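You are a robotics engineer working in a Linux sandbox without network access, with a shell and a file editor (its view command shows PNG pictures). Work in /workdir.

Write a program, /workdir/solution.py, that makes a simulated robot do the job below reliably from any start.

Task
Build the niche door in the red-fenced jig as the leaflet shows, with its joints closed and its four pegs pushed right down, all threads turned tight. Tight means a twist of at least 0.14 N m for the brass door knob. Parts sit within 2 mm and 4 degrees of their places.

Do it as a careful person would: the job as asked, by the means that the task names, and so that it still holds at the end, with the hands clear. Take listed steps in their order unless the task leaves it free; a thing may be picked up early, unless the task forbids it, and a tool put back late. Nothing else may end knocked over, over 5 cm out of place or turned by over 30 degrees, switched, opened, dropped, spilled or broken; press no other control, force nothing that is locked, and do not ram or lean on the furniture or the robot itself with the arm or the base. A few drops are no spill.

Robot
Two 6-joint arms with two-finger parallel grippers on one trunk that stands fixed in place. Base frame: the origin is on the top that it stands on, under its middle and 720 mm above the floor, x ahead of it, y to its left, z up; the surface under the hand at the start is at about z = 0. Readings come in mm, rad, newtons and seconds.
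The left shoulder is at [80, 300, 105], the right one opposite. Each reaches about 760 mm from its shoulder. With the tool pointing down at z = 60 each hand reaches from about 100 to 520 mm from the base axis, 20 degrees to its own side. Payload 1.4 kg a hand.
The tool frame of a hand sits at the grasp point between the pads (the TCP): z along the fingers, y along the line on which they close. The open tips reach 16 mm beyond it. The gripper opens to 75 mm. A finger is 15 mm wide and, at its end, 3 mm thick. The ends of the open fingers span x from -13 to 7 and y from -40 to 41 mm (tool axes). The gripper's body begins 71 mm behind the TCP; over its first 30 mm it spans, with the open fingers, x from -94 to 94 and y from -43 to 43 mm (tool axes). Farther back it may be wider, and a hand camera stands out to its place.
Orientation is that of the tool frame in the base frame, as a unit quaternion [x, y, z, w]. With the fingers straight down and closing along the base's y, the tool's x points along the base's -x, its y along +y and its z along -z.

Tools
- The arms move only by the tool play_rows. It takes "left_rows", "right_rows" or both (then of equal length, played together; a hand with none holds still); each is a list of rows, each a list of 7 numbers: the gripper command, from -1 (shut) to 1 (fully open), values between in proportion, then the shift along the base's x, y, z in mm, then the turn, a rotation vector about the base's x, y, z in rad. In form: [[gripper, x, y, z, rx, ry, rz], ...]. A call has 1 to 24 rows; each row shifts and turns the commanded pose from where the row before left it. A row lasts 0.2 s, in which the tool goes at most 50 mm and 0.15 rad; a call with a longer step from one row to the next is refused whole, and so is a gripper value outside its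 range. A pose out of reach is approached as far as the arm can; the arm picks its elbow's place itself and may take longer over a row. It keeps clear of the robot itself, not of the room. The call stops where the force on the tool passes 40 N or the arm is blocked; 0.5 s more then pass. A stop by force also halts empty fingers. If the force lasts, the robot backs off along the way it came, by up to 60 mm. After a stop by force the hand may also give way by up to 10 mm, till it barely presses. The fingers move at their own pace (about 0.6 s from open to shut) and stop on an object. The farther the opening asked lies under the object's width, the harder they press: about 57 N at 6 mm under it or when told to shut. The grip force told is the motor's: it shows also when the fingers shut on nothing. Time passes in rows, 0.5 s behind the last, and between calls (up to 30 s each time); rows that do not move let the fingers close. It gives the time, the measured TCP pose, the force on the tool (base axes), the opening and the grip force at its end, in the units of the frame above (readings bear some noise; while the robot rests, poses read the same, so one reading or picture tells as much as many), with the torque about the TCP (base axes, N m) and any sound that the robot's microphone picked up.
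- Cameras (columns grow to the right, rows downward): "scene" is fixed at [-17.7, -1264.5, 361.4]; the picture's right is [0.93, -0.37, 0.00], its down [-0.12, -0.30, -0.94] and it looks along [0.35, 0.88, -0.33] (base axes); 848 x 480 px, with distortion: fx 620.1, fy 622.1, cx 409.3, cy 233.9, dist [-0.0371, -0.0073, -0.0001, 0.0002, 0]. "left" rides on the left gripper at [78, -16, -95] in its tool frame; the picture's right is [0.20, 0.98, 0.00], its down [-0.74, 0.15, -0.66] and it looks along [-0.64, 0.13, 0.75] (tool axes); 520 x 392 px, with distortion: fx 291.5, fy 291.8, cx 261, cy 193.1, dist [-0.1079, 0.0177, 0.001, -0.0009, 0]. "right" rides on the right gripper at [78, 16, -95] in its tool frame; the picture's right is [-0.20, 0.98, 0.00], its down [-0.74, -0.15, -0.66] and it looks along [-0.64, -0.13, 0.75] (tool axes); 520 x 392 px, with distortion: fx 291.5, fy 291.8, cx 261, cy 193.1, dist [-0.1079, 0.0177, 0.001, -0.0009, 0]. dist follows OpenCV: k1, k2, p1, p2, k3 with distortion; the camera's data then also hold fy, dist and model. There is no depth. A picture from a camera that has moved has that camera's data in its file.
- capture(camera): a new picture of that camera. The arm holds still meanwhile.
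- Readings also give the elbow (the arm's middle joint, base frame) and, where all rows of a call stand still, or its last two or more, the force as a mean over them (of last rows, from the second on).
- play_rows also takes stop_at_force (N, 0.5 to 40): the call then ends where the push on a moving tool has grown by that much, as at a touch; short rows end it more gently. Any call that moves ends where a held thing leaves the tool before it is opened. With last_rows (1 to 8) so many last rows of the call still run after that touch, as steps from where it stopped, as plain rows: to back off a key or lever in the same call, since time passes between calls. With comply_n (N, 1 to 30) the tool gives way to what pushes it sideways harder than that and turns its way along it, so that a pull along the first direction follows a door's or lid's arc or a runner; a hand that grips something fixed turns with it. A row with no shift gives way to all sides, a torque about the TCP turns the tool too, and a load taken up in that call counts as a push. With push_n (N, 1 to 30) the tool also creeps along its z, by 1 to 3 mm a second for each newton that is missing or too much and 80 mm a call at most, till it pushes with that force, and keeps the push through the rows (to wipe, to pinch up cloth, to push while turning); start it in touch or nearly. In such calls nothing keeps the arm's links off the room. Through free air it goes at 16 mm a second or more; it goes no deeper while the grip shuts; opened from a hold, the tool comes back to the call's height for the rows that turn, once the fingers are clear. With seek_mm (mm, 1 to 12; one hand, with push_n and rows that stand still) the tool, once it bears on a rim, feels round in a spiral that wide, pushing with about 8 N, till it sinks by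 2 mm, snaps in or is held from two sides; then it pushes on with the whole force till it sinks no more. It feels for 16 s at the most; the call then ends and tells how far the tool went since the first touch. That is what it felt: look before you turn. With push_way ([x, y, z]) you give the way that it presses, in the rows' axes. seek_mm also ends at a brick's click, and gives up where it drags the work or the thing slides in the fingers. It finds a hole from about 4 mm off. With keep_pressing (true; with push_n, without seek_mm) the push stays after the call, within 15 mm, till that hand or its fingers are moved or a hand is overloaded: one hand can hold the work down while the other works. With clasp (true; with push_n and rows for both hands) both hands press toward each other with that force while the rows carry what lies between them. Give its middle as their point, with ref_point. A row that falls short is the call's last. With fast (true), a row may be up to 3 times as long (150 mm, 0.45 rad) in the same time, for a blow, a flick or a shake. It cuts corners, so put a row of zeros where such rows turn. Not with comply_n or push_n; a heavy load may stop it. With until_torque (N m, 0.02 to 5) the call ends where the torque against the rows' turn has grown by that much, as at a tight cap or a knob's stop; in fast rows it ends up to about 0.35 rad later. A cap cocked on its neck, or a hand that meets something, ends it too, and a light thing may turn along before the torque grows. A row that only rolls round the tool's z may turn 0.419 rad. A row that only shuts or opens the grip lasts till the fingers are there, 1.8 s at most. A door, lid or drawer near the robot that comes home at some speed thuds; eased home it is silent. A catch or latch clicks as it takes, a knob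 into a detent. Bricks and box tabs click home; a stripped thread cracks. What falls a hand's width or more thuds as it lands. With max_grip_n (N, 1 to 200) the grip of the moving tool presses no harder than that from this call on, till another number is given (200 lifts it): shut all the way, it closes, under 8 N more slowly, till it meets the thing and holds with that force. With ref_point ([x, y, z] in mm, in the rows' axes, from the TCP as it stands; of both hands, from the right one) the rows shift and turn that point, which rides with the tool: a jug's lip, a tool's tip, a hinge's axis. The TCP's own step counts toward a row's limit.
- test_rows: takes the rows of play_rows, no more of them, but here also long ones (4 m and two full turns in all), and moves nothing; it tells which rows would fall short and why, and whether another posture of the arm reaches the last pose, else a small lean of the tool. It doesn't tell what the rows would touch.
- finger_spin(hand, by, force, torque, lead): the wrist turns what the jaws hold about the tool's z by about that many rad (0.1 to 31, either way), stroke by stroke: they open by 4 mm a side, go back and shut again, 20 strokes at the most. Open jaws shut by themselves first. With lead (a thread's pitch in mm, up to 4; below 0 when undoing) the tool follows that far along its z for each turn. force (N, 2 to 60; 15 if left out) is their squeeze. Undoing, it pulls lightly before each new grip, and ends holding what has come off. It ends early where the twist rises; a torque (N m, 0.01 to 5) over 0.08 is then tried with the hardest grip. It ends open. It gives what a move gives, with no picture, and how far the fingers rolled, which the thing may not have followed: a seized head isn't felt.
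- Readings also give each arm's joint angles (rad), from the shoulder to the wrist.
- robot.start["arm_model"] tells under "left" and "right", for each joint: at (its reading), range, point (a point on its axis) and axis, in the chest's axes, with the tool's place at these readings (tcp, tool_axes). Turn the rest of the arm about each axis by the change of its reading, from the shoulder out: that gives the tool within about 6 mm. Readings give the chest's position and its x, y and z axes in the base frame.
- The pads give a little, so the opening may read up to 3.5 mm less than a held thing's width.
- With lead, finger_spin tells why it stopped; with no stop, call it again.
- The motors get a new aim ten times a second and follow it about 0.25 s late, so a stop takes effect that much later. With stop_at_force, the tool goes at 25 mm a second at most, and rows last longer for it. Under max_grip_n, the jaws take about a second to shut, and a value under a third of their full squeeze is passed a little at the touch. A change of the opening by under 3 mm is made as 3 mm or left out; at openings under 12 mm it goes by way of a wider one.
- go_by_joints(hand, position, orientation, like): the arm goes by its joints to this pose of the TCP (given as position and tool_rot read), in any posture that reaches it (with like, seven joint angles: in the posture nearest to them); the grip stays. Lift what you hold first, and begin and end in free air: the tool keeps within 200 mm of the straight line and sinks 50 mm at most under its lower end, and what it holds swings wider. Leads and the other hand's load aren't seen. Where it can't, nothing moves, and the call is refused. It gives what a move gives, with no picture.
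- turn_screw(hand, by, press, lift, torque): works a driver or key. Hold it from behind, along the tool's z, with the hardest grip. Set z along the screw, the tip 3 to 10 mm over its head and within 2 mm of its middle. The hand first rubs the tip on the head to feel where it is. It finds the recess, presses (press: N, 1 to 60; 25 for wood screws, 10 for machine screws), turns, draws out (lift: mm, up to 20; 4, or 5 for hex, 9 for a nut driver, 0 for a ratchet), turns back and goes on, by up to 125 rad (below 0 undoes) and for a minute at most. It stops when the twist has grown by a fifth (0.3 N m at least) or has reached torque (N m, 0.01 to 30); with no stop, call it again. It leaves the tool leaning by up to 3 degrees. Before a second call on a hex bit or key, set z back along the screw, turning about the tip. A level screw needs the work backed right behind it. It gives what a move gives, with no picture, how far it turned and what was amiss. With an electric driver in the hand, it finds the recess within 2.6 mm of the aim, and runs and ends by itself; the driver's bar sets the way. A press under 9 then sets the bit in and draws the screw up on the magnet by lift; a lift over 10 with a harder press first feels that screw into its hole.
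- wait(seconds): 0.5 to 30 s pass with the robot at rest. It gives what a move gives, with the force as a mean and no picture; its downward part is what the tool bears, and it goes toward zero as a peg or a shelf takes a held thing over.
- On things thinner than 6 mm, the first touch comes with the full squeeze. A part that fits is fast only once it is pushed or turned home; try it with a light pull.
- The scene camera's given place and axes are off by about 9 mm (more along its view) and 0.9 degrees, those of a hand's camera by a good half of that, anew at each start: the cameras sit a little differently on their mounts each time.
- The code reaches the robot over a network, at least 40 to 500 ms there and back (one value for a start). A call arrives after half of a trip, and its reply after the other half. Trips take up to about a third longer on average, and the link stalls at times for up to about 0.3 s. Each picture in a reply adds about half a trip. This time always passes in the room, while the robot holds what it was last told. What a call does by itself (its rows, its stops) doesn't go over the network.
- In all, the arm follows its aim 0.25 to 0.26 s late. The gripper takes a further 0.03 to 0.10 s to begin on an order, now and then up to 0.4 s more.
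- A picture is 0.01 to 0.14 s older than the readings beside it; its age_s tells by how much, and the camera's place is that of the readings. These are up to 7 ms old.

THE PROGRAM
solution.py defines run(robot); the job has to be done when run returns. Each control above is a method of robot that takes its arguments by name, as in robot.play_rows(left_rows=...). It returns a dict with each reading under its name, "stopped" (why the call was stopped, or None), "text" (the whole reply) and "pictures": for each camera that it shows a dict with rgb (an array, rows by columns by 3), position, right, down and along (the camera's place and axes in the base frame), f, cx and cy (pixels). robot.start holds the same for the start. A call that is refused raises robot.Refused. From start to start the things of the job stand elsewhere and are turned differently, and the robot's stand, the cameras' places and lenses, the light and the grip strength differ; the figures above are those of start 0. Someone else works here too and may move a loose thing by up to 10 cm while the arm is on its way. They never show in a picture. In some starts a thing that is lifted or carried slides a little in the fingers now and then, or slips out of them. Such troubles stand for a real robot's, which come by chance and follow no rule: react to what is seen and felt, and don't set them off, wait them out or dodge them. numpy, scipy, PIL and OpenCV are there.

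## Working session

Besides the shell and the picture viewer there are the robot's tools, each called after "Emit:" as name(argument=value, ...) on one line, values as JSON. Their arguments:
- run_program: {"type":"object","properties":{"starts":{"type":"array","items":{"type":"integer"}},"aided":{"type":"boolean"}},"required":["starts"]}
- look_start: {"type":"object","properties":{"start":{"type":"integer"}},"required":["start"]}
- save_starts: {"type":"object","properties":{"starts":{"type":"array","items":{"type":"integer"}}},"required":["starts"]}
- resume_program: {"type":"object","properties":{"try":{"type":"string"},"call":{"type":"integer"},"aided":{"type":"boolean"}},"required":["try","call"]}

Start 0 reads:
clock: 0.0
left_position: [396.2, 296.8, 116.8]
left_tool_rot: [0.0, 1.0, -0.002, -0.014]
left_ft_force: [-1.3, 0.1, 0.0]
left_torque: [0.0, -0.01, 0.02]
left_grip_width: 75.0
left_grip_force: 0.0
left_joint angles: [0.007, 0.452, 0.0, 1.307, 1.412, 1.567, 0.007]
left_elbow: [195.0, 298.9, 343.0]
right_position: [397.2, -296.9, 123.6]
right_tool_rot: [0.0, 1.0, 0.002, -0.016]
right_ft_force: [-0.3, 0.9, -0.3]
right_torque: [-0.02, -0.01, 0.01]
right_grip_width: 75.0
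right_grip_force: 0.1
right_joint angles: [0.007, 0.463, 0.0, 1.265, 1.445, 1.567, 0.007]
right_elbow: [198.1, -298.9, 341.1]
chest position: [-0.1, 0.0, 104.9]
chest axes: [[1.0, 0.0, 0.0], [0.0, 1.0, 0.0], [0.0, 0.0, 1.0]]
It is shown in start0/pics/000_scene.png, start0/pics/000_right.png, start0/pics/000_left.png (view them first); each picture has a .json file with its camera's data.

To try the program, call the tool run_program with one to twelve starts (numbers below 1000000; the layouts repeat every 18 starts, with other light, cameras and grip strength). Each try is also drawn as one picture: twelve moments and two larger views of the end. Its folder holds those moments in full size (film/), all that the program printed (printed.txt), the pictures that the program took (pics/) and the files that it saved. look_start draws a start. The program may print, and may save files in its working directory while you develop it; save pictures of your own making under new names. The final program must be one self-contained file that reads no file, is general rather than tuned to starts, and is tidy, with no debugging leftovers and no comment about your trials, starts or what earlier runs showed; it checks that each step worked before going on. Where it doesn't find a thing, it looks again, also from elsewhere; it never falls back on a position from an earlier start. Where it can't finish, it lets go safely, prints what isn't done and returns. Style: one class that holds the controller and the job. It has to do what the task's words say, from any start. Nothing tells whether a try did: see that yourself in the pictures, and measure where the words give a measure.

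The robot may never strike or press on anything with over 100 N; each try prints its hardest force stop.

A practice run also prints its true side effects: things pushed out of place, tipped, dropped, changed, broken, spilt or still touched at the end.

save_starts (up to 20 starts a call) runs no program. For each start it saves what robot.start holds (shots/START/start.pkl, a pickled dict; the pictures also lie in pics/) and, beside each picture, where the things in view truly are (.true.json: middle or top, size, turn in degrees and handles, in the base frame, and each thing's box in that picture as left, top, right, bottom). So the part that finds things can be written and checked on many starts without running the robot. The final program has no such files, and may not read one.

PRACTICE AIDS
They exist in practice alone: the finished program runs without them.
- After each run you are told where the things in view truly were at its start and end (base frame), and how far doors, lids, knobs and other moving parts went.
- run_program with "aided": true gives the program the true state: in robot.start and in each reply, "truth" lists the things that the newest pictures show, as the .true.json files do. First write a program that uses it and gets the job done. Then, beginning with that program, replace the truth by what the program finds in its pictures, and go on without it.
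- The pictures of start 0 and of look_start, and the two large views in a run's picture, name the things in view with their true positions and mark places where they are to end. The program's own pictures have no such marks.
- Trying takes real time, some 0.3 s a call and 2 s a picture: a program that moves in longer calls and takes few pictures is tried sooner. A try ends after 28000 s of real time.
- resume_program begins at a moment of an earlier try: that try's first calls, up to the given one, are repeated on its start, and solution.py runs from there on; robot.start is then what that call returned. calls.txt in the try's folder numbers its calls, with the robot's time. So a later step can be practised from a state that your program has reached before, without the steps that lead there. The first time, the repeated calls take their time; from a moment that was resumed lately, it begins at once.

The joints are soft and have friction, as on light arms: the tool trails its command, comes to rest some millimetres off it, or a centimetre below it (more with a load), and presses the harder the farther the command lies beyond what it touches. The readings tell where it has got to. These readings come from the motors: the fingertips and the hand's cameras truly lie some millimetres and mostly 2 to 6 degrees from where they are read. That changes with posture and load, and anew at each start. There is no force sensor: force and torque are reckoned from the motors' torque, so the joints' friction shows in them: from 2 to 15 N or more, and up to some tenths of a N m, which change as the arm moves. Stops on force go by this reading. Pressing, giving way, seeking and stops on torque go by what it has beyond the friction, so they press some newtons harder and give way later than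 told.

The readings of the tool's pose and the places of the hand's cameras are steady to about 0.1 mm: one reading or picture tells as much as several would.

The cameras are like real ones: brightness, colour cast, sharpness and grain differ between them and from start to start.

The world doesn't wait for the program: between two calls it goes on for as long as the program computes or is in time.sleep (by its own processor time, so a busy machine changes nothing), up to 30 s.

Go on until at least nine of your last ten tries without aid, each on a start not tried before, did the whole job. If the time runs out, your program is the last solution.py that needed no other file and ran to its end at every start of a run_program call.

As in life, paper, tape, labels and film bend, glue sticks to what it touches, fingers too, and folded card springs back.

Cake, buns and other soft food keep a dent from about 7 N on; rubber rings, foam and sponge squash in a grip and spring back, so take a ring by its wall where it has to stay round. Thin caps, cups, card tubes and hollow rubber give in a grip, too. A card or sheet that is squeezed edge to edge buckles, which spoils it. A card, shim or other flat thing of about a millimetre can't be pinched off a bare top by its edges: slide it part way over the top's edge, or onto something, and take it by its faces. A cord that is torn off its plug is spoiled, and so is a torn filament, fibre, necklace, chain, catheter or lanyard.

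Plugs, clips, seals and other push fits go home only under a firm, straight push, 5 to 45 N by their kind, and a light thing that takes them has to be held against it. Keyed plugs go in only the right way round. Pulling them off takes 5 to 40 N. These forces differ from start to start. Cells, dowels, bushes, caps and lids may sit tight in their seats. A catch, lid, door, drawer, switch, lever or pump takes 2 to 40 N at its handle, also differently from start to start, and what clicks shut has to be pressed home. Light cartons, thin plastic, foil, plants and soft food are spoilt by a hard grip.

```bash
cd /workdir; ls -laR . | head -50; cat start0/pics/*.json; nproc; free -g; python3 -c "import numpy, scipy, cv2, PIL; print(numpy.__version__, scipy.__version__, cv2.__version__, PIL.__version__)"; python3 --version
```

```text
.:
total 16
drwxr-xr-x  4 agent agent 4096 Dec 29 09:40 .
drwxr-xr-x 22 root  root  4096 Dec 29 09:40 ..
drwxr-xr-x  2 agent agent 4096 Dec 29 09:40 pics
drwxr-xr-x  3 agent agent 4096 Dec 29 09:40 start0

./pics:
total 8
drwxr-xr-x 2 agent agent 4096 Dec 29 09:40 .
drwxr-xr-x 4 agent agent 4096 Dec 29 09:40 ..

./start0:
total 12
drwxr-xr-x 3 agent agent 4096 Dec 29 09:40 .
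drwxr-xr-x 4 agent agent 4096 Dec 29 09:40 ..
drwxr-xr-x 2 agent agent 4096 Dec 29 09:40 pics

./start0/pics:
total 1144
drwxr-xr-x 2 agent agent   4096 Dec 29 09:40 .
drwxr-xr-x 3 agent agent   4096 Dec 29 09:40 ..
-rw-r--r-- 1 agent agent    270 Jan  1  1970 000_left.json
-rw-r--r-- 1 agent agent 276406 Jan  1  1970 000_left.png
-rw-r--r-- 1 agent agent    273 Jan  1  1970 000_right.json
-rw-r--r-- 1 agent agent 261316 Jan  1  1970 000_right.png
-rw-r--r-- 1 agent agent    275 Jan  1  1970 000_scene.json
-rw-r--r-- 1 agent agent 608264 Jan  1  1970 000_scene.png
{"position": [321.0, 280.2, 213.8], "right": [-0.2053, 0.9787, 0.0038], "down": [0.757, 0.1563, 0.6344], "along": [0.6203, 0.1331, -0.773], "f": 291.5, "cx": 261.0, "cy": 193.1, "fy": 291.8, "dist": [-0.1079, 0.0177, 0.001, -0.0009, 0], "model": "radial", "age_s": 0.05}{"position": [324.0, -280.5, 220.3], "right": [0.2, 0.9798, -0.0026], "down": [0.7598, -0.1534, 0.6319], "along": [0.6187, -0.1284, -0.7751], "f": 291.5, "cx": 261.0, "cy": 193.1, "fy": 291.8, "dist": [-0.1079, 0.0177, 0.001, -0.0009, 0], "model": "radial", "age_s": 0.047}{"position": [-17.7, -1264.5, 361.4], "right": [0.9292, -0.3695, 0.0], "down": [-0.121, -0.3043, -0.9449], "along": [0.3491, 0.878, -0.3275], "f": 620.1, "cx": 409.3, "cy": 233.9, "fy": 622.1, "dist": [-0.0371, -0.0073, -0.0001, 0.0002, 0], "model": "radial", "age_s": 0.049}2
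               total        used        free      shared  buff/cache   available
Mem:               3           0           3           0           0           3
Swap:              0           0           0
2.3.5 1.16.1 4.12.0 12.3.0
Python 3.13.15
```

View /workdir/start0/pics/000_scene.png

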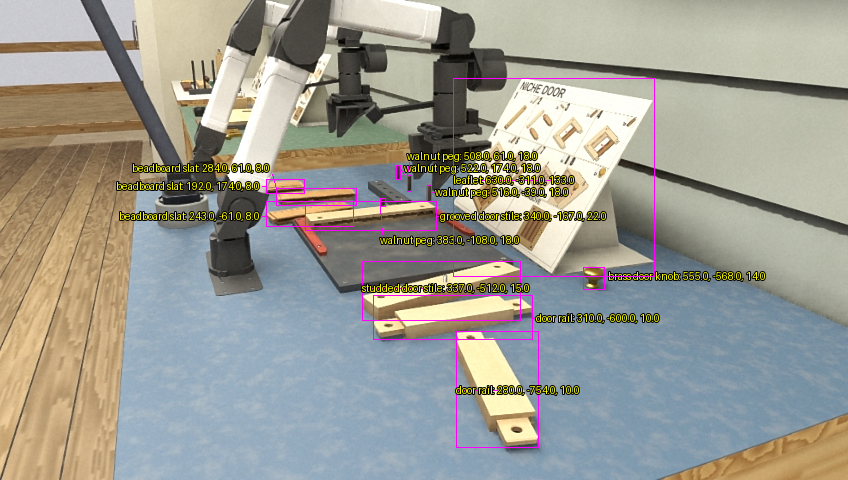

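View /workdir/start0/pics/000_right.png

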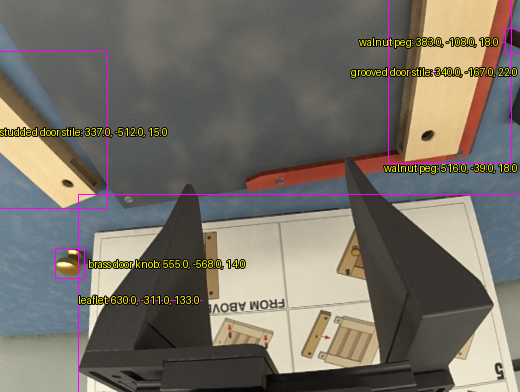

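View /workdir/start0/pics/000_left.png

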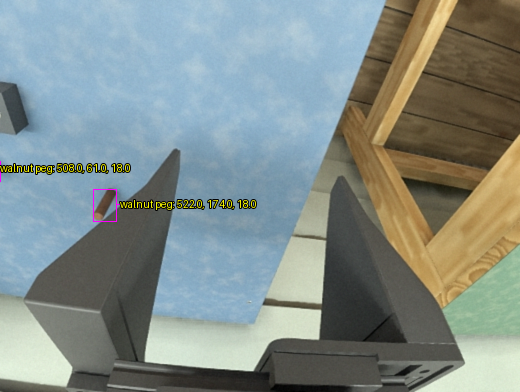

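Emit:
save_starts(starts=[0,1,2,3,4,5,6,7,8,9,10,11,12,13,14,15,16,17])

```text
shots/0: start.pkl, pics/000_scene.true.json, pics/000_right.true.json, pics/000_left.true.json
shots/1: start.pkl, pics/000_scene.true.json, pics/000_right.true.json, pics/000_left.true.json
shots/2: start.pkl, pics/000_scene.true.json, pics/000_right.true.json, pics/000_left.true.json
shots/3: start.pkl, pics/000_scene.true.json, pics/000_right.true.json, pics/000_left.true.json
shots/4: start.pkl, pics/000_scene.true.json, pics/000_right.true.json, pics/000_left.true.json
shots/5: start.pkl, pics/000_scene.true.json, pics/000_right.true.json, pics/000_left.true.json
shots/6: start.pkl, pics/000_scene.true.json, pics/000_right.true.json, pics/000_left.true.json
shots/7: start.pkl, pics/000_scene.true.json, pics/000_right.true.json, pics/000_left.true.json
shots/8: start.pkl, pics/000_scene.true.json, pics/000_right.true.json, pics/000_left.true.json
shots/9: start.pkl, pics/000_scene.true.json, pics/000_right.true.json, pics/000_left.true.json
shots/10: start.pkl, pics/000_scene.true.json, pics/000_right.true.json, pics/000_left.true.json
shots/11: start.pkl, pics/000_scene.true.json, pics/000_right.true.json, pics/000_left.true.json
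shots/12: start.pkl, pics/000_scene.true.json, pics/000_right.true.json, pics/000_left.true.json
shots/13: start.pkl, pics/000_scene.true.json, pics/000_right.true.json, pics/000_left.true.json
shots/14: start.pkl, pics/000_scene.true.json, pics/000_right.true.json, pics/000_left.true.json
shots/15: start.pkl, pics/000_scene.true.json, pics/000_right.true.json, pics/000_left.true.json
shots/16: start.pkl, pics/000_scene.true.json, pics/000_right.true.json, pics/000_left.true.json
shots/17: start.pkl, pics/000_scene.true.json, pics/000_right.true.json, pics/000_left.true.json
```

Emit:
look_start(start=1)

```text
clock: 0.0
left_position: [396.1, 296.9, 113.9]
left_tool_rot: [0.0, 1.0, -0.002, -0.014]
left_ft_force: [0.2, -0.9, 0.1]
left_torque: [0.01, -0.02, 0.0]
left_grip_width: 75.0
left_grip_force: 0.1
left_joint angles: [0.007, 0.45, 0.0, 1.321, 1.398, 1.567, 0.007]
left_elbow: [194.9, 298.9, 343.1]
right_position: [397.9, -296.9, 120.8]
right_tool_rot: [-0.001, 1.0, 0.002, -0.015]
right_ft_force: [-0.6, 0.3, -0.3]
right_torque: [-0.03, 0.01, 0.0]
right_grip_width: 75.0
right_grip_force: 0.1
right_joint angles: [0.007, 0.461, 0.0, 1.278, 1.431, 1.567, 0.005]
right_elbow: [197.1, -299.1, 342.2]
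chest position: [-0.1, 0.1, 104.9]
chest axes: [[1.0, 0.0, 0.0], [0.0, 1.0, 0.0], [0.0, 0.0, 1.0]]
pictures: runs/002_start1/pics/000_scene.png, runs/002_start1/pics/000_right.png, runs/002_start1/pics/000_left.png
```

```bash
cd /workdir; ls -R shots/0 runs; cat shots/0/pics/000_scene.true.json; echo; python3 -c "
import pickle
d=pickle.load(open('shots/0/start.pkl','rb'))
for k,v in d.items():
    if k=='pictures':
        for c,p in v.items():
            print(c,{a:(b if a!='rgb' else b.shape) for a,b in p.items()})
    else: print(k,repr(v))
"
```

```text
runs:
002_start1

runs/002_start1:
pics

runs/002_start1/pics:
000_left.json
000_left.png
000_right.json
000_right.png
000_scene.json
000_scene.png

shots/0:
pics
start.pkl

shots/0/pics:
000_left.json
000_left.png
000_left.true.json
000_right.json
000_right.png
000_right.true.json
000_scene.json
000_scene.png
000_scene.true.json
{"time_s": 0.0, "things": [{"name": "studded door stile", "centre": [337.0, -512.0, 15.0], "size": [45.0, 250.0, 30.0], "yaw": -79.0, "tilt": 0, "foot_top_z": [0.0, 30.0], "box": [362, 261, 520, 320]}, {"name": "door rail", "centre": [310.0, -600.0, 10.0], "size": [214.0, 45.0, 19.0], "yaw": -2.0, "tilt": 0, "foot_top_z": [0.0, 19.0], "box": [373, 295, 532, 339]}, {"name": "door rail", "centre": [280.0, -754.0, 10.0], "size": [214.0, 45.0, 19.0], "yaw": -103.0, "tilt": 0, "foot_top_z": [0.0, 19.0], "box": [456, 331, 538, 447]}, {"name": "beadboard slat", "centre": [243.0, -61.0, 8.0], "size": [55.0, 171.0, 16.0], "yaw": -82.0, "tilt": 0, "foot_top_z": [0.0, 16.0], "box": [266, 201, 353, 226]}, {"name": "beadboard slat", "centre": [284.0, 61.0, 8.0], "size": [55.0, 171.0, 16.0], "yaw": -94.0, "tilt": 0, "foot_top_z": [0.0, 16.0], "box": [276, 188, 356, 205]}, {"name": "beadboard slat", "centre":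 [192.0, 174.0, 8.0], "size": [55.0, 171.0, 16.0], "yaw": 88.0, "tilt": 0, "foot_top_z": [0.0, 16.0], "box": [266, 179, 304, 193]}, {"name": "walnut peg", "centre": [522.0, 174.0, 18.0], "size": [10.0, 10.0, 36.0], "yaw": -54.0, "tilt": 0, "foot_top_z": [0.0, 36.0], "box": [396, 165, 400, 179]}, {"name": "walnut peg", "centre": [383.0, -108.0, 18.0], "size": [10.0, 10.0, 36.0], "yaw": -110.0, "tilt": 0, "foot_top_z": [0.0, 36.0], "box": [380, 198, 385, 206]}, {"name": "walnut peg", "centre": [508.0, 61.0, 18.0], "size": [10.0, 10.0, 36.0], "yaw": -119.0, "tilt": 0, "foot_top_z": [0.0, 36.0], "box": [407, 175, 411, 191]}, {"name": "walnut peg", "centre": [516.0, -39.0, 18.0], "size": [10.0, 10.0, 36.0], "yaw": 147.0, "tilt": 0, "foot_top_z": [0.0, 36.0], "box": [427, 185, 431, 201]}, {"name": "brass door knob", "centre": [555.0, -568.0, 14.0], "size": [30.0, 30.0, 28.0], "yaw": -93.0, "tilt": 0, "foot_top_z": [0.0, 28.0], "box": [583, 267, 604, 289]}, {"name": "grooved door stile", "centre": [340.0, -167.0, 22.0], "size": [45.0, 250.0, 19.0], "yaw": -90.0, "tilt": 0, "foot_top_z": [12.0, 31.0], "box": [305, 201, 436, 230]}, {"name": "leaflet", "centre": [630.0, -311.0, 133.0], "size": [420.0, 193.0, 265.0], "yaw": -94.0, "tilt": 0, "foot_top_z": [0.0, 265.0], "box": [453, 78, 654, 276]}]}
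stopped None
text 'clock: 0.0\nleft_position: [396.2, 296.8, 116.8]\nleft_tool_rot: [0.0, 1.0, -0.002, -0.014]\nleft_ft_force: [-1.3, 0.1, 0.0]\nleft_torque: [0.0, -0.01, 0.02]\nleft_grip_width: 75.0\nleft_grip_force: 0.0\nleft_joint angles: [0.007, 0.452, 0.0, 1.307, 1.412, 1.567, 0.007]\nleft_elbow: [195.0, 298.9, 343.0]\nright_position: [397.2, -296.9, 123.6]\nright_tool_rot: [0.0, 1.0, 0.002, -0.016]\nright_ft_force: [-0.3, 0.9, -0.3]\nright_torque: [-0.02, -0.01, 0.01]\nright_grip_width: 75.0\nright_grip_force: 0.1\nright_joint angles: [0.007, 0.463, 0.0, 1.265, 1.445, 1.567, 0.007]\nright_elbow: [198.1, -298.9, 341.1]\nchest position: [-0.1, 0.0, 104.9]\nchest axes: [[1.0, 0.0, 0.0], [0.0, 1.0, 0.0], [0.0, 0.0, 1.0]]'
clock 0.0
left_position [396.2, 296.8, 116.8]
left_tool_rot [0.0, 1.0, -0.002, -0.014]
left_ft_force [-1.3, 0.1, 0.0]
left_torque [0.0, -0.01, 0.02]
left_grip_width 75.0
left_grip_force 0.0
left_joint angles [0.007, 0.452, 0.0, 1.307, 1.412, 1.567, 0.007]
left_elbow [195.0, 298.9, 343.0]
right_position [397.2, -296.9, 123.6]
right_tool_rot [0.0, 1.0, 0.002, -0.016]
right_ft_force [-0.3, 0.9, -0.3]
right_torque [-0.02, -0.01, 0.01]
right_grip_width 75.0
right_grip_force 0.1
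right_joint angles [0.007, 0.463, 0.0, 1.265, 1.445, 1.567, 0.007]
right_elbow [198.1, -298.9, 341.1]
chest position [-0.1, 0.0, 104.9]
chest axes [[1.0, 0.0, 0.0], [0.0, 1.0, 0.0], [0.0, 0.0, 1.0]]
scene {'position': array([  -17.7, -1264.5,   361.4]), 'right': array([ 0.9292, -0.3695,  0.    ]), 'down': array([-0.121 , -0.3043, -0.9449]), 'along': array([ 0.3491,  0.878 , -0.3275]), 'f': 620.1, 'cx': 409.3, 'cy': 233.9, 'fy': 622.1, 'dist': array([-0.0371, -0.0073, -0.0001,  0.0002,  0.    ]), 'model': 'radial', 'age_s': 0.049, 'rgb': (480, 848, 3)}
right {'position': array([ 324. , -280.5,  220.3]), 'right': array([ 0.2   ,  0.9798, -0.0026]), 'down': array([ 0.7598, -0.1534,  0.6319]), 'along': array([ 0.6187, -0.1284, -0.7751]), 'f': 291.5, 'cx': 261.0, 'cy': 193.1, 'fy': 291.8, 'dist': array([-0.1079,  0.0177,  0.001 , -0.0009,  0.    ]), 'model': 'radial', 'age_s': 0.047, 'rgb': (392, 520, 3)}
left {'position': array([321. , 280.2, 213.8]), 'right': array([-0.2053,  0.9787,  0.0038]), 'down': array([0.757 , 0.1563, 0.6344]), 'along': array([ 0.6203,  0.1331, -0.773 ]), 'f': 291.5, 'cx': 261.0, 'cy': 193.1, 'fy': 291.8, 'dist': array([-0.1079,  0.0177,  0.001 , -0.0009,  0.    ]), 'model': 'radial', 'age_s': 0.05, 'rgb': (392, 520, 3)}
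arm_model {'left': {'at': [0.00681, 0.45169, 0.0, 1.30743, 1.41127, 1.56748, 0.00663], 'range': [[-2.58309, 3.01942], [-1.53589, 2.05949], [0.0, 0.0], [0.03491, 3.05433], [-1.53589, 1.53589], [0.03491, 3.10669], [-2.05949, 2.05949]], 'point': [[60.0, 300.0, -40.9], [80.0, 299.8, 0.0], [80.0, 299.8, 0.0], [195.2, 299.1, 237.6], [447.1, 297.4, 250.6], [484.5, 297.1, 175.5], [444.0, 297.3, 141.4]], 'axis': [[0.0, 0.0, -1.0], [0.0068, 1.0, 0.0], [0.0, 0.0, 0.0], [0.0068, 1.0, 0.0], [0.0068, 1.0, 0.0], [0.9996, -0.0067, -0.0287], [0.0288, 0.0031, 0.9996]], 'slides': [False, False, False, False, False, False, False], 'tcp': [396.2, 296.9, 11.7], 'tool_axes': [[-0.9996, 0.0001, 0.0288], [0.0, 1.0, -0.0031], [-0.0288, -0.0031, -0.9996]]}, 'right': {'at': [0.00663, 0.46181, 0.0, 1.26624, 1.44531, 1.56748, 0.00663], 'range': [[-2.58309, 3.01942], [-1.53589, 2.05949], [0.0, 0.0], [0.03491, 3.05433], [-1.53589, 1.53589], [0.03491, 3.10669], [-2.05949, 2.05949]], 'point': [[60.0, -300.0, -40.9], [80.0, -299.8, 0.0], [80.0, -299.8, 0.0], [197.6, -299.1, 236.4], [449.0, -297.4, 257.3], [486.1, -297.1, 182.1], [445.5, -297.3, 148.1]], 'axis': [[0.0, 0.0, 1.0], [-0.0067, 1.0, 0.0], [0.0, 0.0, 0.0], [-0.0067, 1.0, 0.0], [-0.0067, 1.0, 0.0], [-0.9995, -0.0067, 0.0317], [-0.0317, 0.0032, -0.9995]], 'slides': [False, False, False, False, False, False, False], 'tcp': [397.4, -296.9, 18.5], 'tool_axes': [[-0.9995, -0.0001, 0.0317], [0.0, 1.0, 0.0032], [-0.0317, 0.0032, -0.9995]]}}
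```

View /workdir/runs/002_start1/pics/000_scene.png

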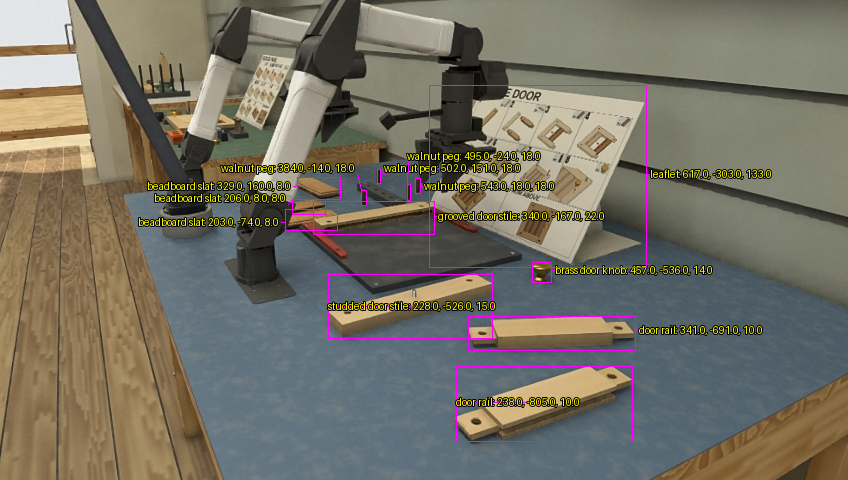

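```bash
cd /workdir; mkdir -p dev out; cat > dev/list.py <<'E'
import json,pickle,numpy as np
for s in range(18):
    d=pickle.load(open(f'shots/{s}/start.pkl','rb'))
    t={}
    for c in ('scene','left','right'):
        for th in json.load(open(f'shots/{s}/pics/000_{c}.true.json'))['things']:
            t[(th['name'],tuple(th['centre']))]=th
    print('START',s,'scene',d['scene']['position'] if 'scene' in d else d['pictures']['scene']['position'], d['left_position'],d['right_position'],d['chest position'])
    for k in sorted(t):
        th=t[k]; print('   ',th['name'],th['centre'],th['size'],th['yaw'],th['foot_top_z'])
E
python3 dev/list.py; python3 - <<'E'
from PIL import Image
for g in range(3):
    W=Image.new('RGB',(848*2,480*3))
    for i in range(6):
        W.paste(Image.open(f'/workdir/shots/{g*6+i}/pics/000_scene.png'),((i%2)*848,(i//2)*480))
    W.save(f'/workdir/out/m{g}.png')
E
```

```text
START 0 scene [  -17.7 -1264.5   361.4] [396.2, 296.8, 116.8] [397.2, -296.9, 123.6] [-0.1, 0.0, 104.9]
    beadboard slat [192.0, 174.0, 8.0] [55.0, 171.0, 16.0] 88.0 [0.0, 16.0]
    beadboard slat [243.0, -61.0, 8.0] [55.0, 171.0, 16.0] -82.0 [0.0, 16.0]
    beadboard slat [284.0, 61.0, 8.0] [55.0, 171.0, 16.0] -94.0 [0.0, 16.0]
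    brass door knob [555.0, -568.0, 14.0] [30.0, 30.0, 28.0] -93.0 [0.0, 28.0]
    door rail [280.0, -754.0, 10.0] [214.0, 45.0, 19.0] -103.0 [0.0, 19.0]
    door rail [310.0, -600.0, 10.0] [214.0, 45.0, 19.0] -2.0 [0.0, 19.0]
    grooved door stile [340.0, -167.0, 22.0] [45.0, 250.0, 19.0] -90.0 [12.0, 31.0]
    leaflet [630.0, -311.0, 133.0] [420.0, 193.0, 265.0] -94.0 [0.0, 265.0]
    studded door stile [337.0, -512.0, 15.0] [45.0, 250.0, 30.0] -79.0 [0.0, 30.0]
    walnut peg [383.0, -108.0, 18.0] [10.0, 10.0, 36.0] -110.0 [0.0, 36.0]
    walnut peg [508.0, 61.0, 18.0] [10.0, 10.0, 36.0] -119.0 [0.0, 36.0]
    walnut peg [516.0, -39.0, 18.0] [10.0, 10.0, 36.0] 147.0 [0.0, 36.0]
    walnut peg [522.0, 174.0, 18.0] [10.0, 10.0, 36.0] -54.0 [0.0, 36.0]
START 1 scene [ -147.9 -1205.6   386.8] [396.1, 296.9, 113.9] [397.9, -296.9, 120.8] [-0.1, 0.1, 104.9]
    beadboard slat [203.0, -74.0, 8.0] [55.0, 171.0, 16.0] 89.0 [0.0, 16.0]
    beadboard slat [206.0, 8.0, 8.0] [55.0, 171.0, 16.0] -83.0 [0.0, 16.0]
    beadboard slat [329.0, 160.0, 8.0] [55.0, 171.0, 16.0] 6.0 [0.0, 16.0]
    brass door knob [457.0, -536.0, 14.0] [30.0, 30.0, 28.0] 179.0 [0.0, 28.0]
    door rail [238.0, -805.0, 10.0] [214.0, 45.0, 19.0] 177.0 [0.0, 19.0]
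    door rail [341.0, -691.0, 10.0] [214.0, 45.0, 19.0] -25.0 [0.0, 19.0]
    grooved door stile [340.0, -167.0, 22.0] [45.0, 250.0, 19.0] -90.0 [12.0, 31.0]
    leaflet [617.0, -303.0, 133.0] [420.0, 193.0, 265.0] -86.0 [0.0, 265.0]
    studded door stile [228.0, -526.0, 15.0] [45.0, 250.0, 30.0] -88.0 [0.0, 30.0]
    walnut peg [384.0, -14.0, 18.0] [10.0, 10.0, 36.0] -79.0 [0.0, 36.0]
    walnut peg [495.0, -24.0, 18.0] [10.0, 10.0, 36.0] -19.0 [0.0, 36.0]
    walnut peg [502.0, 151.0, 18.0] [10.0, 10.0, 36.0] -124.0 [0.0, 36.0]
    walnut peg [543.0, 18.0, 18.0] [10.0, 10.0, 36.0] -115.0 [0.0, 36.0]
START 2 scene [-352.5 1353.5  384.9] [257.8, 596.2, 104.5] [398.9, -299.3, 126.7] [0.3, 0.0, 105.0]
    beadboard slat [191.0, 435.0, 8.0] [55.0, 171.0, 16.0] -105.0 [0.0, 16.0]
    beadboard slat [241.0, 635.0, 8.0] [55.0, 171.0, 16.0] 47.0 [0.0, 16.0]
    beadboard slat [311.0, 326.0, 8.0] [55.0, 171.0, 16.0] -82.0 [0.0, 16.0]
    brass door knob [516.0, -228.0, 14.0] [30.0, 30.0, 28.0] -48.0 [0.0, 28.0]
    door rail [343.0, -370.0, 10.0] [214.0, 45.0, 19.0] 30.0 [0.0, 19.0]
    door rail [344.0, -229.0, 10.0] [214.0, 45.0, 19.0] 6.0 [0.0, 19.0]
    grooved door stile [340.0, 233.0, 22.0] [45.0, 250.0, 19.0] -90.0 [12.0, 31.0]
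    leaflet [621.0, 66.0, 133.0] [420.0, 193.0, 265.0] -102.0 [0.0, 265.0]
    studded door stile [240.0, -141.0, 15.0] [45.0, 250.0, 30.0] -86.0 [0.0, 30.0]
    walnut peg [470.0, 443.0, 18.0] [10.0, 10.0, 36.0] 76.0 [0.0, 36.0]
    walnut peg [489.0, 517.0, 18.0] [10.0, 10.0, 36.0] -22.0 [0.0, 36.0]
    walnut peg [515.0, 317.0, 18.0] [10.0, 10.0, 36.0] 107.0 [0.0, 36.0]
    walnut peg [579.0, 314.0, 18.0] [10.0, 10.0, 36.0] 32.0 [0.0, 36.0]
START 3 scene [  80.6 -109.5 1181.2] [395.4, 297.4, 115.0] [189.1, -626.9, 120.1] [-0.0, 0.0, 105.0]
    beadboard slat [212.0, 207.0, 8.0] [55.0, 171.0, 16.0] 137.0 [0.0, 16.0]
    beadboard slat [237.0, 65.0, 8.0] [55.0, 171.0, 16.0] -95.0 [0.0, 16.0]
    beadboard slat [436.0, 256.0, 8.0] [55.0, 171.0, 16.0] 103.0 [0.0, 16.0]
    brass door knob [407.0, -649.0, 14.0] [30.0, 30.0, 28.0] -68.0 [0.0, 28.0]
    door rail [224.0, -613.0, 10.0] [214.0, 45.0, 19.0] -4.0 [0.0, 19.0]
    door rail [354.0, -502.0, 10.0] [214.0, 45.0, 19.0] -2.0 [0.0, 19.0]
    grooved door stile [340.0, -67.0, 22.0] [45.0, 250.0, 19.0] -90.0 [12.0, 31.0]
    studded door stile [276.0, -418.0, 15.0] [45.0, 250.0, 30.0] -93.0 [0.0, 30.0]
    walnut peg [379.0, 152.0, 18.0] [10.0, 10.0, 36.0] -87.0 [0.0, 36.0]
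    walnut peg [411.0, 107.0, 18.0] [10.0, 10.0, 36.0] -24.0 [0.0, 36.0]
    walnut peg [465.0, 179.0, 18.0] [10.0, 10.0, 36.0] 77.0 [0.0, 36.0]
    walnut peg [512.0, 51.0, 18.0] [10.0, 10.0, 36.0] 135.0 [0.0, 36.0]
START 4 scene [ -797.5 -1217.6   684.3] [205.7, 520.4, 113.9] [397.8, -297.3, 120.9] [-0.1, -0.2, 105.0]
    beadboard slat [171.0, 584.0, 8.0] [55.0, 171.0, 16.0] -39.0 [0.0, 16.0]
    beadboard slat [262.0, 339.0, 8.0] [55.0, 171.0, 16.0] -102.0 [0.0, 16.0]
    beadboard slat [272.0, 437.0, 8.0] [55.0, 171.0, 16.0] -90.0 [0.0, 16.0]
    brass door knob [597.0, -220.0, 14.0] [30.0, 30.0, 28.0] 16.0 [0.0, 28.0]
    door rail [271.0, -377.0, 10.0] [214.0, 45.0, 19.0] -44.0 [0.0, 19.0]
    door rail [290.0, -199.0, 10.0] [214.0, 45.0, 19.0] -1.0 [0.0, 19.0]
    grooved door stile [340.0, 233.0, 22.0] [45.0, 250.0, 19.0] -90.0 [12.0, 31.0]
    studded door stile [306.0, -113.0, 15.0] [45.0, 250.0, 30.0] -94.0 [0.0, 30.0]
    walnut peg [393.0, 553.0, 18.0] [10.0, 10.0, 36.0] -126.0 [0.0, 36.0]
    walnut peg [400.0, 414.0, 18.0] [10.0, 10.0, 36.0] -87.0 [0.0, 36.0]
    walnut peg [484.0, 303.0, 18.0] [10.0, 10.0, 36.0] -44.0 [0.0, 36.0]
    walnut peg [586.0, 384.0, 18.0] [10.0, 10.0, 36.0] 30.0 [0.0, 36.0]
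START 5 scene [-556.9 -832.8  578.9] [201.0, 522.0, 111.2] [397.9, -297.2, 118.5] [-0.2, -0.0, 104.9]
    beadboard slat [147.0, 488.0, 8.0] [55.0, 171.0, 16.0] -32.0 [0.0, 16.0]
    beadboard slat [333.0, 365.0, 8.0] [55.0, 171.0, 16.0] -79.0 [0.0, 16.0]
    beadboard slat [412.0, 564.0, 8.0] [55.0, 171.0, 16.0] 68.0 [0.0, 16.0]
    brass door knob [269.0, -359.0, 14.0] [30.0, 30.0, 28.0] 128.0 [0.0, 28.0]
    door rail [287.0, -178.0, 10.0] [214.0, 45.0, 19.0] -8.0 [0.0, 19.0]
    door rail [393.0, -263.0, 10.0] [214.0, 45.0, 19.0] 0.0 [0.0, 19.0]
    grooved door stile [340.0, 233.0, 22.0] [45.0, 250.0, 19.0] -90.0 [12.0, 31.0]
    leaflet [610.0, 16.0, 133.0] [420.0, 193.0, 265.0] -88.0 [0.0, 265.0]
    studded door stile [296.0, -95.0, 15.0] [45.0, 250.0, 30.0] -91.0 [0.0, 30.0]
    walnut peg [281.0, 432.0, 18.0] [10.0, 10.0, 36.0] 106.0 [0.0, 36.0]
    walnut peg [492.0, 297.0, 18.0] [10.0, 10.0, 36.0] 55.0 [0.0, 36.0]
    walnut peg [500.0, 360.0, 18.0] [10.0, 10.0, 36.0] 80.0 [0.0, 36.0]
    walnut peg [592.0, 327.0, 18.0] [10.0, 10.0, 36.0] -59.0 [0.0, 36.0]
START 6 scene [-359.9  848.3  407.7] [396.6, 296.8, 113.5] [398.0, -296.7, 120.4] [-0.1, 0.0, 105.1]
    beadboard slat [255.0, 529.0, 8.0] [55.0, 171.0, 16.0] 20.0 [0.0, 16.0]
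    beadboard slat [279.0, 308.0, 8.0] [55.0, 171.0, 16.0] -112.0 [0.0, 16.0]
    beadboard slat [439.0, 553.0, 8.0] [55.0, 171.0, 16.0] -165.0 [0.0, 16.0]
    brass door knob [385.0, -240.0, 14.0] [30.0, 30.0, 28.0] -127.0 [0.0, 28.0]
    door rail [237.0, -245.0, 10.0] [214.0, 45.0, 19.0] 2.0 [0.0, 19.0]
    door rail [322.0, -412.0, 10.0] [214.0, 45.0, 19.0] 111.0 [0.0, 19.0]
    grooved door stile [340.0, 183.0, 22.0] [45.0, 250.0, 19.0] -90.0 [12.0, 31.0]
    leaflet [630.0, 184.0, 133.0] [420.0, 193.0, 265.0] -94.0 [0.0, 265.0]
    studded door stile [450.0, -155.0, 15.0] [45.0, 250.0, 30.0] -89.0 [0.0, 30.0]
    walnut peg [395.0, 243.0, 18.0] [10.0, 10.0, 36.0] -17.0 [0.0, 36.0]
    walnut peg [440.0, 345.0, 24.0] [10.0, 10.0, 36.0] -90.0 [6.0, 42.0]
    walnut peg [489.0, 349.0, 18.0] [10.0, 10.0, 36.0] -150.0 [0.0, 36.0]
    walnut peg [492.0, 391.0, 18.0] [10.0, 10.0, 36.0] 131.0 [0.0, 36.0]
START 7 scene [-566.9 1463.4  906.3] [222.5, 506.0, 118.5] [398.1, -296.7, 120.5] [0.0, -0.0, 104.9]
    beadboard slat [127.0, 574.0, 8.0] [55.0, 171.0, 16.0] 78.0 [0.0, 16.0]
    beadboard slat [228.0, 438.0, 8.0] [55.0, 171.0, 16.0] -75.0 [0.0, 16.0]
    beadboard slat [284.0, 334.0, 8.0] [55.0, 171.0, 16.0] -87.0 [0.0, 16.0]
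    brass door knob [524.0, -327.0, 14.0] [30.0, 30.0, 28.0] 21.0 [0.0, 28.0]
    door rail [322.0, -394.0, 10.0] [214.0, 45.0, 19.0] 81.0 [0.0, 19.0]
    door rail [341.0, -182.0, 10.0] [214.0, 45.0, 19.0] -7.0 [0.0, 19.0]
    grooved door stile [340.0, 233.0, 22.0] [45.0, 250.0, 19.0] -90.0 [12.0, 31.0]
    studded door stile [392.0, -106.0, 15.0] [45.0, 250.0, 30.0] -89.0 [0.0, 30.0]
    walnut peg [464.0, 454.0, 18.0] [10.0, 10.0, 36.0] -101.0 [0.0, 36.0]
    walnut peg [511.0, 298.0, 18.0] [10.0, 10.0, 36.0] 66.0 [0.0, 36.0]
    walnut peg [587.0, 360.0, 18.0] [10.0, 10.0, 36.0] -64.0 [0.0, 36.0]
START 8 scene [-662.5 -753.1  454.9] [193.2, 526.3, 121.7] [395.9, -296.9, 122.9] [-0.0, 0.0, 105.0]
    beadboard slat [237.0, 336.0, 8.0] [55.0, 171.0, 16.0] -102.0 [0.0, 16.0]
    beadboard slat [329.0, 597.0, 8.0] [55.0, 171.0, 16.0] -101.0 [0.0, 16.0]
    beadboard slat [331.0, 488.0, 8.0] [55.0, 171.0, 16.0] -76.0 [0.0, 16.0]
    brass door knob [461.0, -163.0, 14.0] [30.0, 30.0, 28.0] -19.0 [0.0, 28.0]
    door rail [232.0, -314.0, 10.0] [214.0, 45.0, 19.0] -177.0 [0.0, 19.0]
    door rail [535.0, -303.0, 10.0] [214.0, 45.0, 19.0] -33.0 [0.0, 19.0]
    grooved door stile [340.0, 233.0, 22.0] [45.0, 250.0, 19.0] -90.0 [12.0, 31.0]
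    leaflet [588.0, 91.0, 133.0] [420.0, 193.0, 265.0] -91.0 [0.0, 265.0]
    studded door stile [284.0, -138.0, 15.0] [45.0, 250.0, 30.0] -101.0 [0.0, 30.0]
    walnut peg [402.0, 307.0, 18.0] [10.0, 10.0, 36.0] -71.0 [0.0, 36.0]
    walnut peg [464.0, 411.0, 18.0] [10.0, 10.0, 36.0] -175.0 [0.0, 36.0]
    walnut peg [530.0, 412.0, 18.0] [10.0, 10.0, 36.0] -61.0 [0.0, 36.0]
    walnut peg [563.0, 498.0, 18.0] [10.0, 10.0, 36.0] 139.0 [0.0, 36.0]
START 9 scene [-169.1  984.1  499.4] [397.8, 296.9, 101.9] [397.9, -297.1, 120.3] [0.1, -0.3, 105.0]
    beadboard slat [254.0, 328.0, 8.0] [55.0, 171.0, 16.0] -91.0 [0.0, 16.0]
    beadboard slat [273.0, 413.0, 8.0] [55.0, 171.0, 16.0] -81.0 [0.0, 16.0]
    beadboard slat [315.0, 600.0, 8.0] [55.0, 171.0, 16.0] 52.0 [0.0, 16.0]
    brass door knob [367.0, -353.0, 14.0] [30.0, 30.0, 28.0] -111.0 [0.0, 28.0]
    door rail [236.0, -248.0, 10.0] [214.0, 45.0, 19.0] 9.0 [0.0, 19.0]
    door rail [567.0, -257.0, 10.0] [214.0, 45.0, 19.0] 80.0 [0.0, 19.0]
    grooved door stile [340.0, 233.0, 22.0] [45.0, 250.0, 19.0] -90.0 [12.0, 31.0]
    leaflet [610.0, 119.0, 133.0] [420.0, 193.0, 265.0] -91.0 [0.0, 265.0]
    studded door stile [356.0, -128.0, 15.0] [45.0, 250.0, 30.0] -94.0 [0.0, 30.0]
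    walnut peg [294.0, 499.0, 18.0] [10.0, 10.0, 36.0] -31.0 [0.0, 36.0]
    walnut peg [411.0, 335.0, 18.0] [10.0, 10.0, 36.0] -30.0 [0.0, 36.0]
    walnut peg [421.0, 293.0, 18.0] [10.0, 10.0, 36.0] -137.0 [0.0, 36.0]
    walnut peg [508.0, 364.0, 18.0] [10.0, 10.0, 36.0] -159.0 [0.0, 36.0]
START 10 scene [-791.7  576.8  567.3] [397.3, 296.9, 113.7] [398.0, -297.1, 120.2] [0.1, 0.0, 105.1]
    beadboard slat [297.0, 339.0, 8.0] [55.0, 171.0, 16.0] 179.0 [0.0, 16.0]
    beadboard slat [298.0, 55.0, 8.0] [55.0, 171.0, 16.0] -103.0 [0.0, 16.0]
    beadboard slat [395.0, 266.0, 8.0] [55.0, 171.0, 16.0] 178.0 [0.0, 16.0]
    door rail [251.0, -503.0, 10.0] [214.0, 45.0, 19.0] -26.0 [0.0, 19.0]
    door rail [334.0, -682.0, 10.0] [214.0, 45.0, 19.0] -137.0 [0.0, 19.0]
    grooved door stile [340.0, -67.0, 22.0] [45.0, 250.0, 19.0] -90.0 [12.0, 31.0]
    leaflet [625.0, -216.0, 133.0] [420.0, 193.0, 265.0] -79.0 [0.0, 265.0]
    studded door stile [274.0, -395.0, 15.0] [45.0, 250.0, 30.0] -90.0 [0.0, 30.0]
    walnut peg [358.0, 125.0, 18.0] [10.0, 10.0, 36.0] -41.0 [0.0, 36.0]
    walnut peg [416.0, 106.0, 18.0] [10.0, 10.0, 36.0] 26.0 [0.0, 36.0]
    walnut peg [428.0, -7.0, 18.0] [10.0, 10.0, 36.0] 46.0 [0.0, 36.0]
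    walnut peg [537.0, 51.0, 18.0] [10.0, 10.0, 36.0] -45.0 [0.0, 36.0]
START 11 scene [-197.1  983.   430.8] [397.4, 297.1, 111.7] [398.0, -297.0, 119.3] [-0.1, -0.1, 105.0]
    beadboard slat [229.0, 332.0, 8.0] [55.0, 171.0, 16.0] 79.0 [0.0, 16.0]
    beadboard slat [242.0, 455.0, 8.0] [55.0, 171.0, 16.0] -71.0 [0.0, 16.0]
    beadboard slat [344.0, 629.0, 8.0] [55.0, 171.0, 16.0] 67.0 [0.0, 16.0]
    brass door knob [552.0, -342.0, 14.0] [30.0, 30.0, 28.0] -52.0 [0.0, 28.0]
    door rail [300.0, -235.0, 10.0] [214.0, 45.0, 19.0] 37.0 [0.0, 19.0]
    door rail [387.0, -411.0, 10.0] [214.0, 45.0, 19.0] -170.0 [0.0, 19.0]
    grooved door stile [340.0, 233.0, 22.0] [45.0, 250.0, 19.0] -90.0 [12.0, 31.0]
    leaflet [665.0, 175.0, 133.0] [420.0, 193.0, 265.0] -89.0 [0.0, 265.0]
    studded door stile [433.0, -79.0, 15.0] [45.0, 250.0, 30.0] 91.0 [0.0, 30.0]
    walnut peg [389.0, 431.0, 18.0] [10.0, 10.0, 36.0] 103.0 [0.0, 36.0]
    walnut peg [464.0, 325.0, 18.0] [10.0, 10.0, 36.0] 57.0 [0.0, 36.0]
    walnut peg [502.0, 287.0, 18.0] [10.0, 10.0, 36.0] -167.0 [0.0, 36.0]
    walnut peg [566.0, 481.0, 18.0] [10.0, 10.0, 36.0] 63.0 [0.0, 36.0]
START 12 scene [-314.8 -550.9  542.6] [394.8, 296.8, 115.4] [396.4, -297.1, 122.2] [-0.1, -0.1, 105.1]
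    beadboard slat [210.0, 520.0, 8.0] [55.0, 171.0, 16.0] 80.0 [0.0, 16.0]
    beadboard slat [217.0, 336.0, 8.0] [55.0, 171.0, 16.0] -103.0 [0.0, 16.0]
    beadboard slat [318.0, 431.0, 8.0] [55.0, 171.0, 16.0] -90.0 [0.0, 16.0]
    brass door knob [391.0, -321.0, 14.0] [30.0, 30.0, 28.0] 81.0 [0.0, 28.0]
    door rail [215.0, -264.0, 10.0] [214.0, 45.0, 19.0] -41.0 [0.0, 19.0]
    door rail [546.0, -277.0, 10.0] [214.0, 45.0, 19.0] 89.0 [0.0, 19.0]
    grooved door stile [340.0, 233.0, 22.0] [45.0, 250.0, 19.0] -90.0 [12.0, 31.0]
    leaflet [608.0, 181.0, 133.0] [420.0, 193.0, 265.0] -92.0 [0.0, 265.0]
    studded door stile [355.0, -90.0, 15.0] [45.0, 250.0, 30.0] 89.0 [0.0, 30.0]
    walnut peg [406.0, 540.0, 18.0] [10.0, 10.0, 36.0] -155.0 [0.0, 36.0]
    walnut peg [414.0, 350.0, 18.0] [10.0, 10.0, 36.0] -102.0 [0.0, 36.0]
    walnut peg [469.0, 431.0, 18.0] [10.0, 10.0, 36.0] 139.0 [0.0, 36.0]
    walnut peg [475.0, 360.0, 18.0] [10.0, 10.0, 36.0] -141.0 [0.0, 36.0]
START 13 scene [ 247.  1125.3  395.9] [198.1, 524.5, 113.4] [398.4, -297.1, 120.6] [0.1, 0.1, 105.0]
    beadboard slat [227.0, 346.0, 8.0] [55.0, 171.0, 16.0] -87.0 [0.0, 16.0]
    beadboard slat [303.0, 594.0, 8.0] [55.0, 171.0, 16.0] 135.0 [0.0, 16.0]
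    beadboard slat [323.0, 462.0, 8.0] [55.0, 171.0, 16.0] -92.0 [0.0, 16.0]
    brass door knob [409.0, -205.0, 14.0] [30.0, 30.0, 28.0] 53.0 [0.0, 28.0]
    door rail [223.0, -203.0, 10.0] [214.0, 45.0, 19.0] 0.0 [0.0, 19.0]
    door rail [366.0, -357.0, 10.0] [214.0, 45.0, 19.0] 152.0 [0.0, 19.0]
    grooved door stile [340.0, 233.0, 22.0] [45.0, 250.0, 19.0] -90.0 [12.0, 31.0]
    studded door stile [242.0, -95.0, 15.0] [45.0, 250.0, 30.0] -103.0 [0.0, 30.0]
    walnut peg [467.0, 394.0, 18.0] [10.0, 10.0, 36.0] 151.0 [0.0, 36.0]
    walnut peg [479.0, 427.0, 18.0] [10.0, 10.0, 36.0] 40.0 [0.0, 36.0]
    walnut peg [503.0, 393.0, 18.0] [10.0, 10.0, 36.0] -73.0 [0.0, 36.0]
    walnut peg [558.0, 500.0, 18.0] [10.0, 10.0, 36.0] 119.0 [0.0, 36.0]
START 14 scene [ -685.  -1549.7   866.1] [396.5, 296.7, 113.9] [167.7, -537.7, 120.8] [0.2, -0.1, 105.0]
    beadboard slat [223.0, 228.0, 8.0] [55.0, 171.0, 16.0] 81.0 [0.0, 16.0]
    beadboard slat [288.0, 52.0, 8.0] [55.0, 171.0, 16.0] -93.0 [0.0, 16.0]
    beadboard slat [530.0, 160.0, 8.0] [55.0, 171.0, 16.0] -177.0 [0.0, 16.0]
    brass door knob [506.0, -512.0, 14.0] [30.0, 30.0, 28.0] -107.0 [0.0, 28.0]
    door rail [149.0, -655.0, 10.0] [214.0, 45.0, 19.0] 9.0 [0.0, 19.0]
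    door rail [296.0, -534.0, 10.0] [214.0, 45.0, 19.0] -6.0 [0.0, 19.0]
    grooved door stile [340.0, -67.0, 22.0] [45.0, 250.0, 19.0] -90.0 [12.0, 31.0]
    studded door stile [592.0, -640.0, 15.0] [45.0, 250.0, 30.0] -58.0 [0.0, 30.0]
    walnut peg [373.0, -1.0, 18.0] [10.0, 10.0, 36.0] -12.0 [0.0, 36.0]
    walnut peg [440.0, 135.0, 24.0] [10.0, 10.0, 36.0] -90.0 [6.0, 42.0]
    walnut peg [440.0, 175.0, 24.0] [10.0, 10.0, 36.0] -90.0 [6.0, 42.0]
    walnut peg [494.0, 9.0, 18.0] [10.0, 10.0, 36.0] 78.0 [0.0, 36.0]
START 15 scene [ -322.9 -1090.6   485.6] [199.4, 523.6, 116.5] [398.3, -296.7, 120.0] [-0.0, -0.1, 105.1]
    beadboard slat [226.0, 342.0, 8.0] [55.0, 171.0, 16.0] -104.0 [0.0, 16.0]
    beadboard slat [295.0, 440.0, 8.0] [55.0, 171.0, 16.0] -89.0 [0.0, 16.0]
    beadboard slat [371.0, 599.0, 8.0] [55.0, 171.0, 16.0] -32.0 [0.0, 16.0]
    brass door knob [479.0, -221.0, 14.0] [30.0, 30.0, 28.0] 19.0 [0.0, 28.0]
    door rail [200.0, -181.0, 10.0] [214.0, 45.0, 19.0] -2.0 [0.0, 19.0]
    door rail [327.0, -341.0, 10.0] [214.0, 45.0, 19.0] 85.0 [0.0, 19.0]
    grooved door stile [340.0, 233.0, 22.0] [45.0, 250.0, 19.0] -90.0 [12.0, 31.0]
    leaflet [624.0, 53.0, 133.0] [420.0, 193.0, 265.0] -101.0 [0.0, 265.0]
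    studded door stile [308.0, -86.0, 15.0] [45.0, 250.0, 30.0] -87.0 [0.0, 30.0]
    walnut peg [344.0, 305.0, 18.0] [10.0, 10.0, 36.0] -89.0 [0.0, 36.0]
    walnut peg [374.0, 324.0, 18.0] [10.0, 10.0, 36.0] -58.0 [0.0, 36.0]
    walnut peg [498.0, 548.0, 18.0] [10.0, 10.0, 36.0] -107.0 [0.0, 36.0]
START 16 scene [-505.4 1119.6  398.8] [223.8, 613.4, 111.7] [397.6, -297.5, 120.1] [0.1, -0.1, 105.0]
    beadboard slat [272.0, 492.0, 8.0] [55.0, 171.0, 16.0] -167.0 [0.0, 16.0]
    beadboard slat [300.0, 346.0, 8.0] [55.0, 171.0, 16.0] -83.0 [0.0, 16.0]
    beadboard slat [508.0, 497.0, 8.0] [55.0, 171.0, 16.0] 173.0 [0.0, 16.0]
    brass door knob [517.0, 25.0, 14.0] [30.0, 30.0, 28.0] -15.0 [0.0, 28.0]
    door rail [358.0, -152.0, 10.0] [214.0, 45.0, 19.0] 10.0 [0.0, 19.0]
    door rail [360.0, -397.0, 10.0] [214.0, 45.0, 19.0] 177.0 [0.0, 19.0]
    grooved door stile [340.0, 233.0, 22.0] [45.0, 250.0, 19.0] -90.0 [12.0, 31.0]
    studded door stile [543.0, -224.0, 15.0] [45.0, 250.0, 30.0] 161.0 [0.0, 30.0]
    walnut peg [387.0, 427.0, 18.0] [10.0, 10.0, 36.0] 7.0 [0.0, 36.0]
    walnut peg [411.0, 400.0, 18.0] [10.0, 10.0, 36.0] 26.0 [0.0, 36.0]
    walnut peg [440.0, 475.0, 24.0] [10.0, 10.0, 36.0] -90.0 [6.0, 42.0]
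    walnut peg [499.0, 303.0, 18.0] [10.0, 10.0, 36.0] 44.0 [0.0, 36.0]
START 17 scene [ -161.9 -1190.    449.6] [398.5, 296.8, 114.9] [398.3, -296.7, 120.9] [0.1, -0.0, 105.3]
    beadboard slat [199.0, -74.0, 8.0] [55.0, 171.0, 16.0] -76.0 [0.0, 16.0]
    beadboard slat [261.0, 37.0, 8.0] [55.0, 171.0, 16.0] 90.0 [0.0, 16.0]
    beadboard slat [273.0, 160.0, 8.0] [55.0, 171.0, 16.0] 122.0 [0.0, 16.0]
    brass door knob [507.0, -429.0, 14.0] [30.0, 30.0, 28.0] 47.0 [0.0, 28.0]
    door rail [267.0, -588.0, 10.0] [214.0, 45.0, 19.0] -3.0 [0.0, 19.0]
    door rail [375.0, -773.0, 10.0] [214.0, 45.0, 19.0] -80.0 [0.0, 19.0]
    grooved door stile [340.0, -167.0, 22.0] [45.0, 250.0, 19.0] -90.0 [12.0, 31.0]
    leaflet [650.0, -234.0, 133.0] [420.0, 193.0, 265.0] -90.0 [0.0, 265.0]
    studded door stile [337.0, -498.0, 15.0] [45.0, 250.0, 30.0] -96.0 [0.0, 30.0]
    walnut peg [313.0, -68.0, 18.0] [10.0, 10.0, 36.0] 69.0 [0.0, 36.0]
    walnut peg [358.0, -56.0, 18.0] [10.0, 10.0, 36.0] 17.0 [0.0, 36.0]
    walnut peg [378.0, -5.0, 18.0] [10.0, 10.0, 36.0] 108.0 [0.0, 36.0]
    walnut peg [484.0, 88.0, 5.0] [10.0, 10.0, 36.0] -87.0 [-2.0, 11.0]
```

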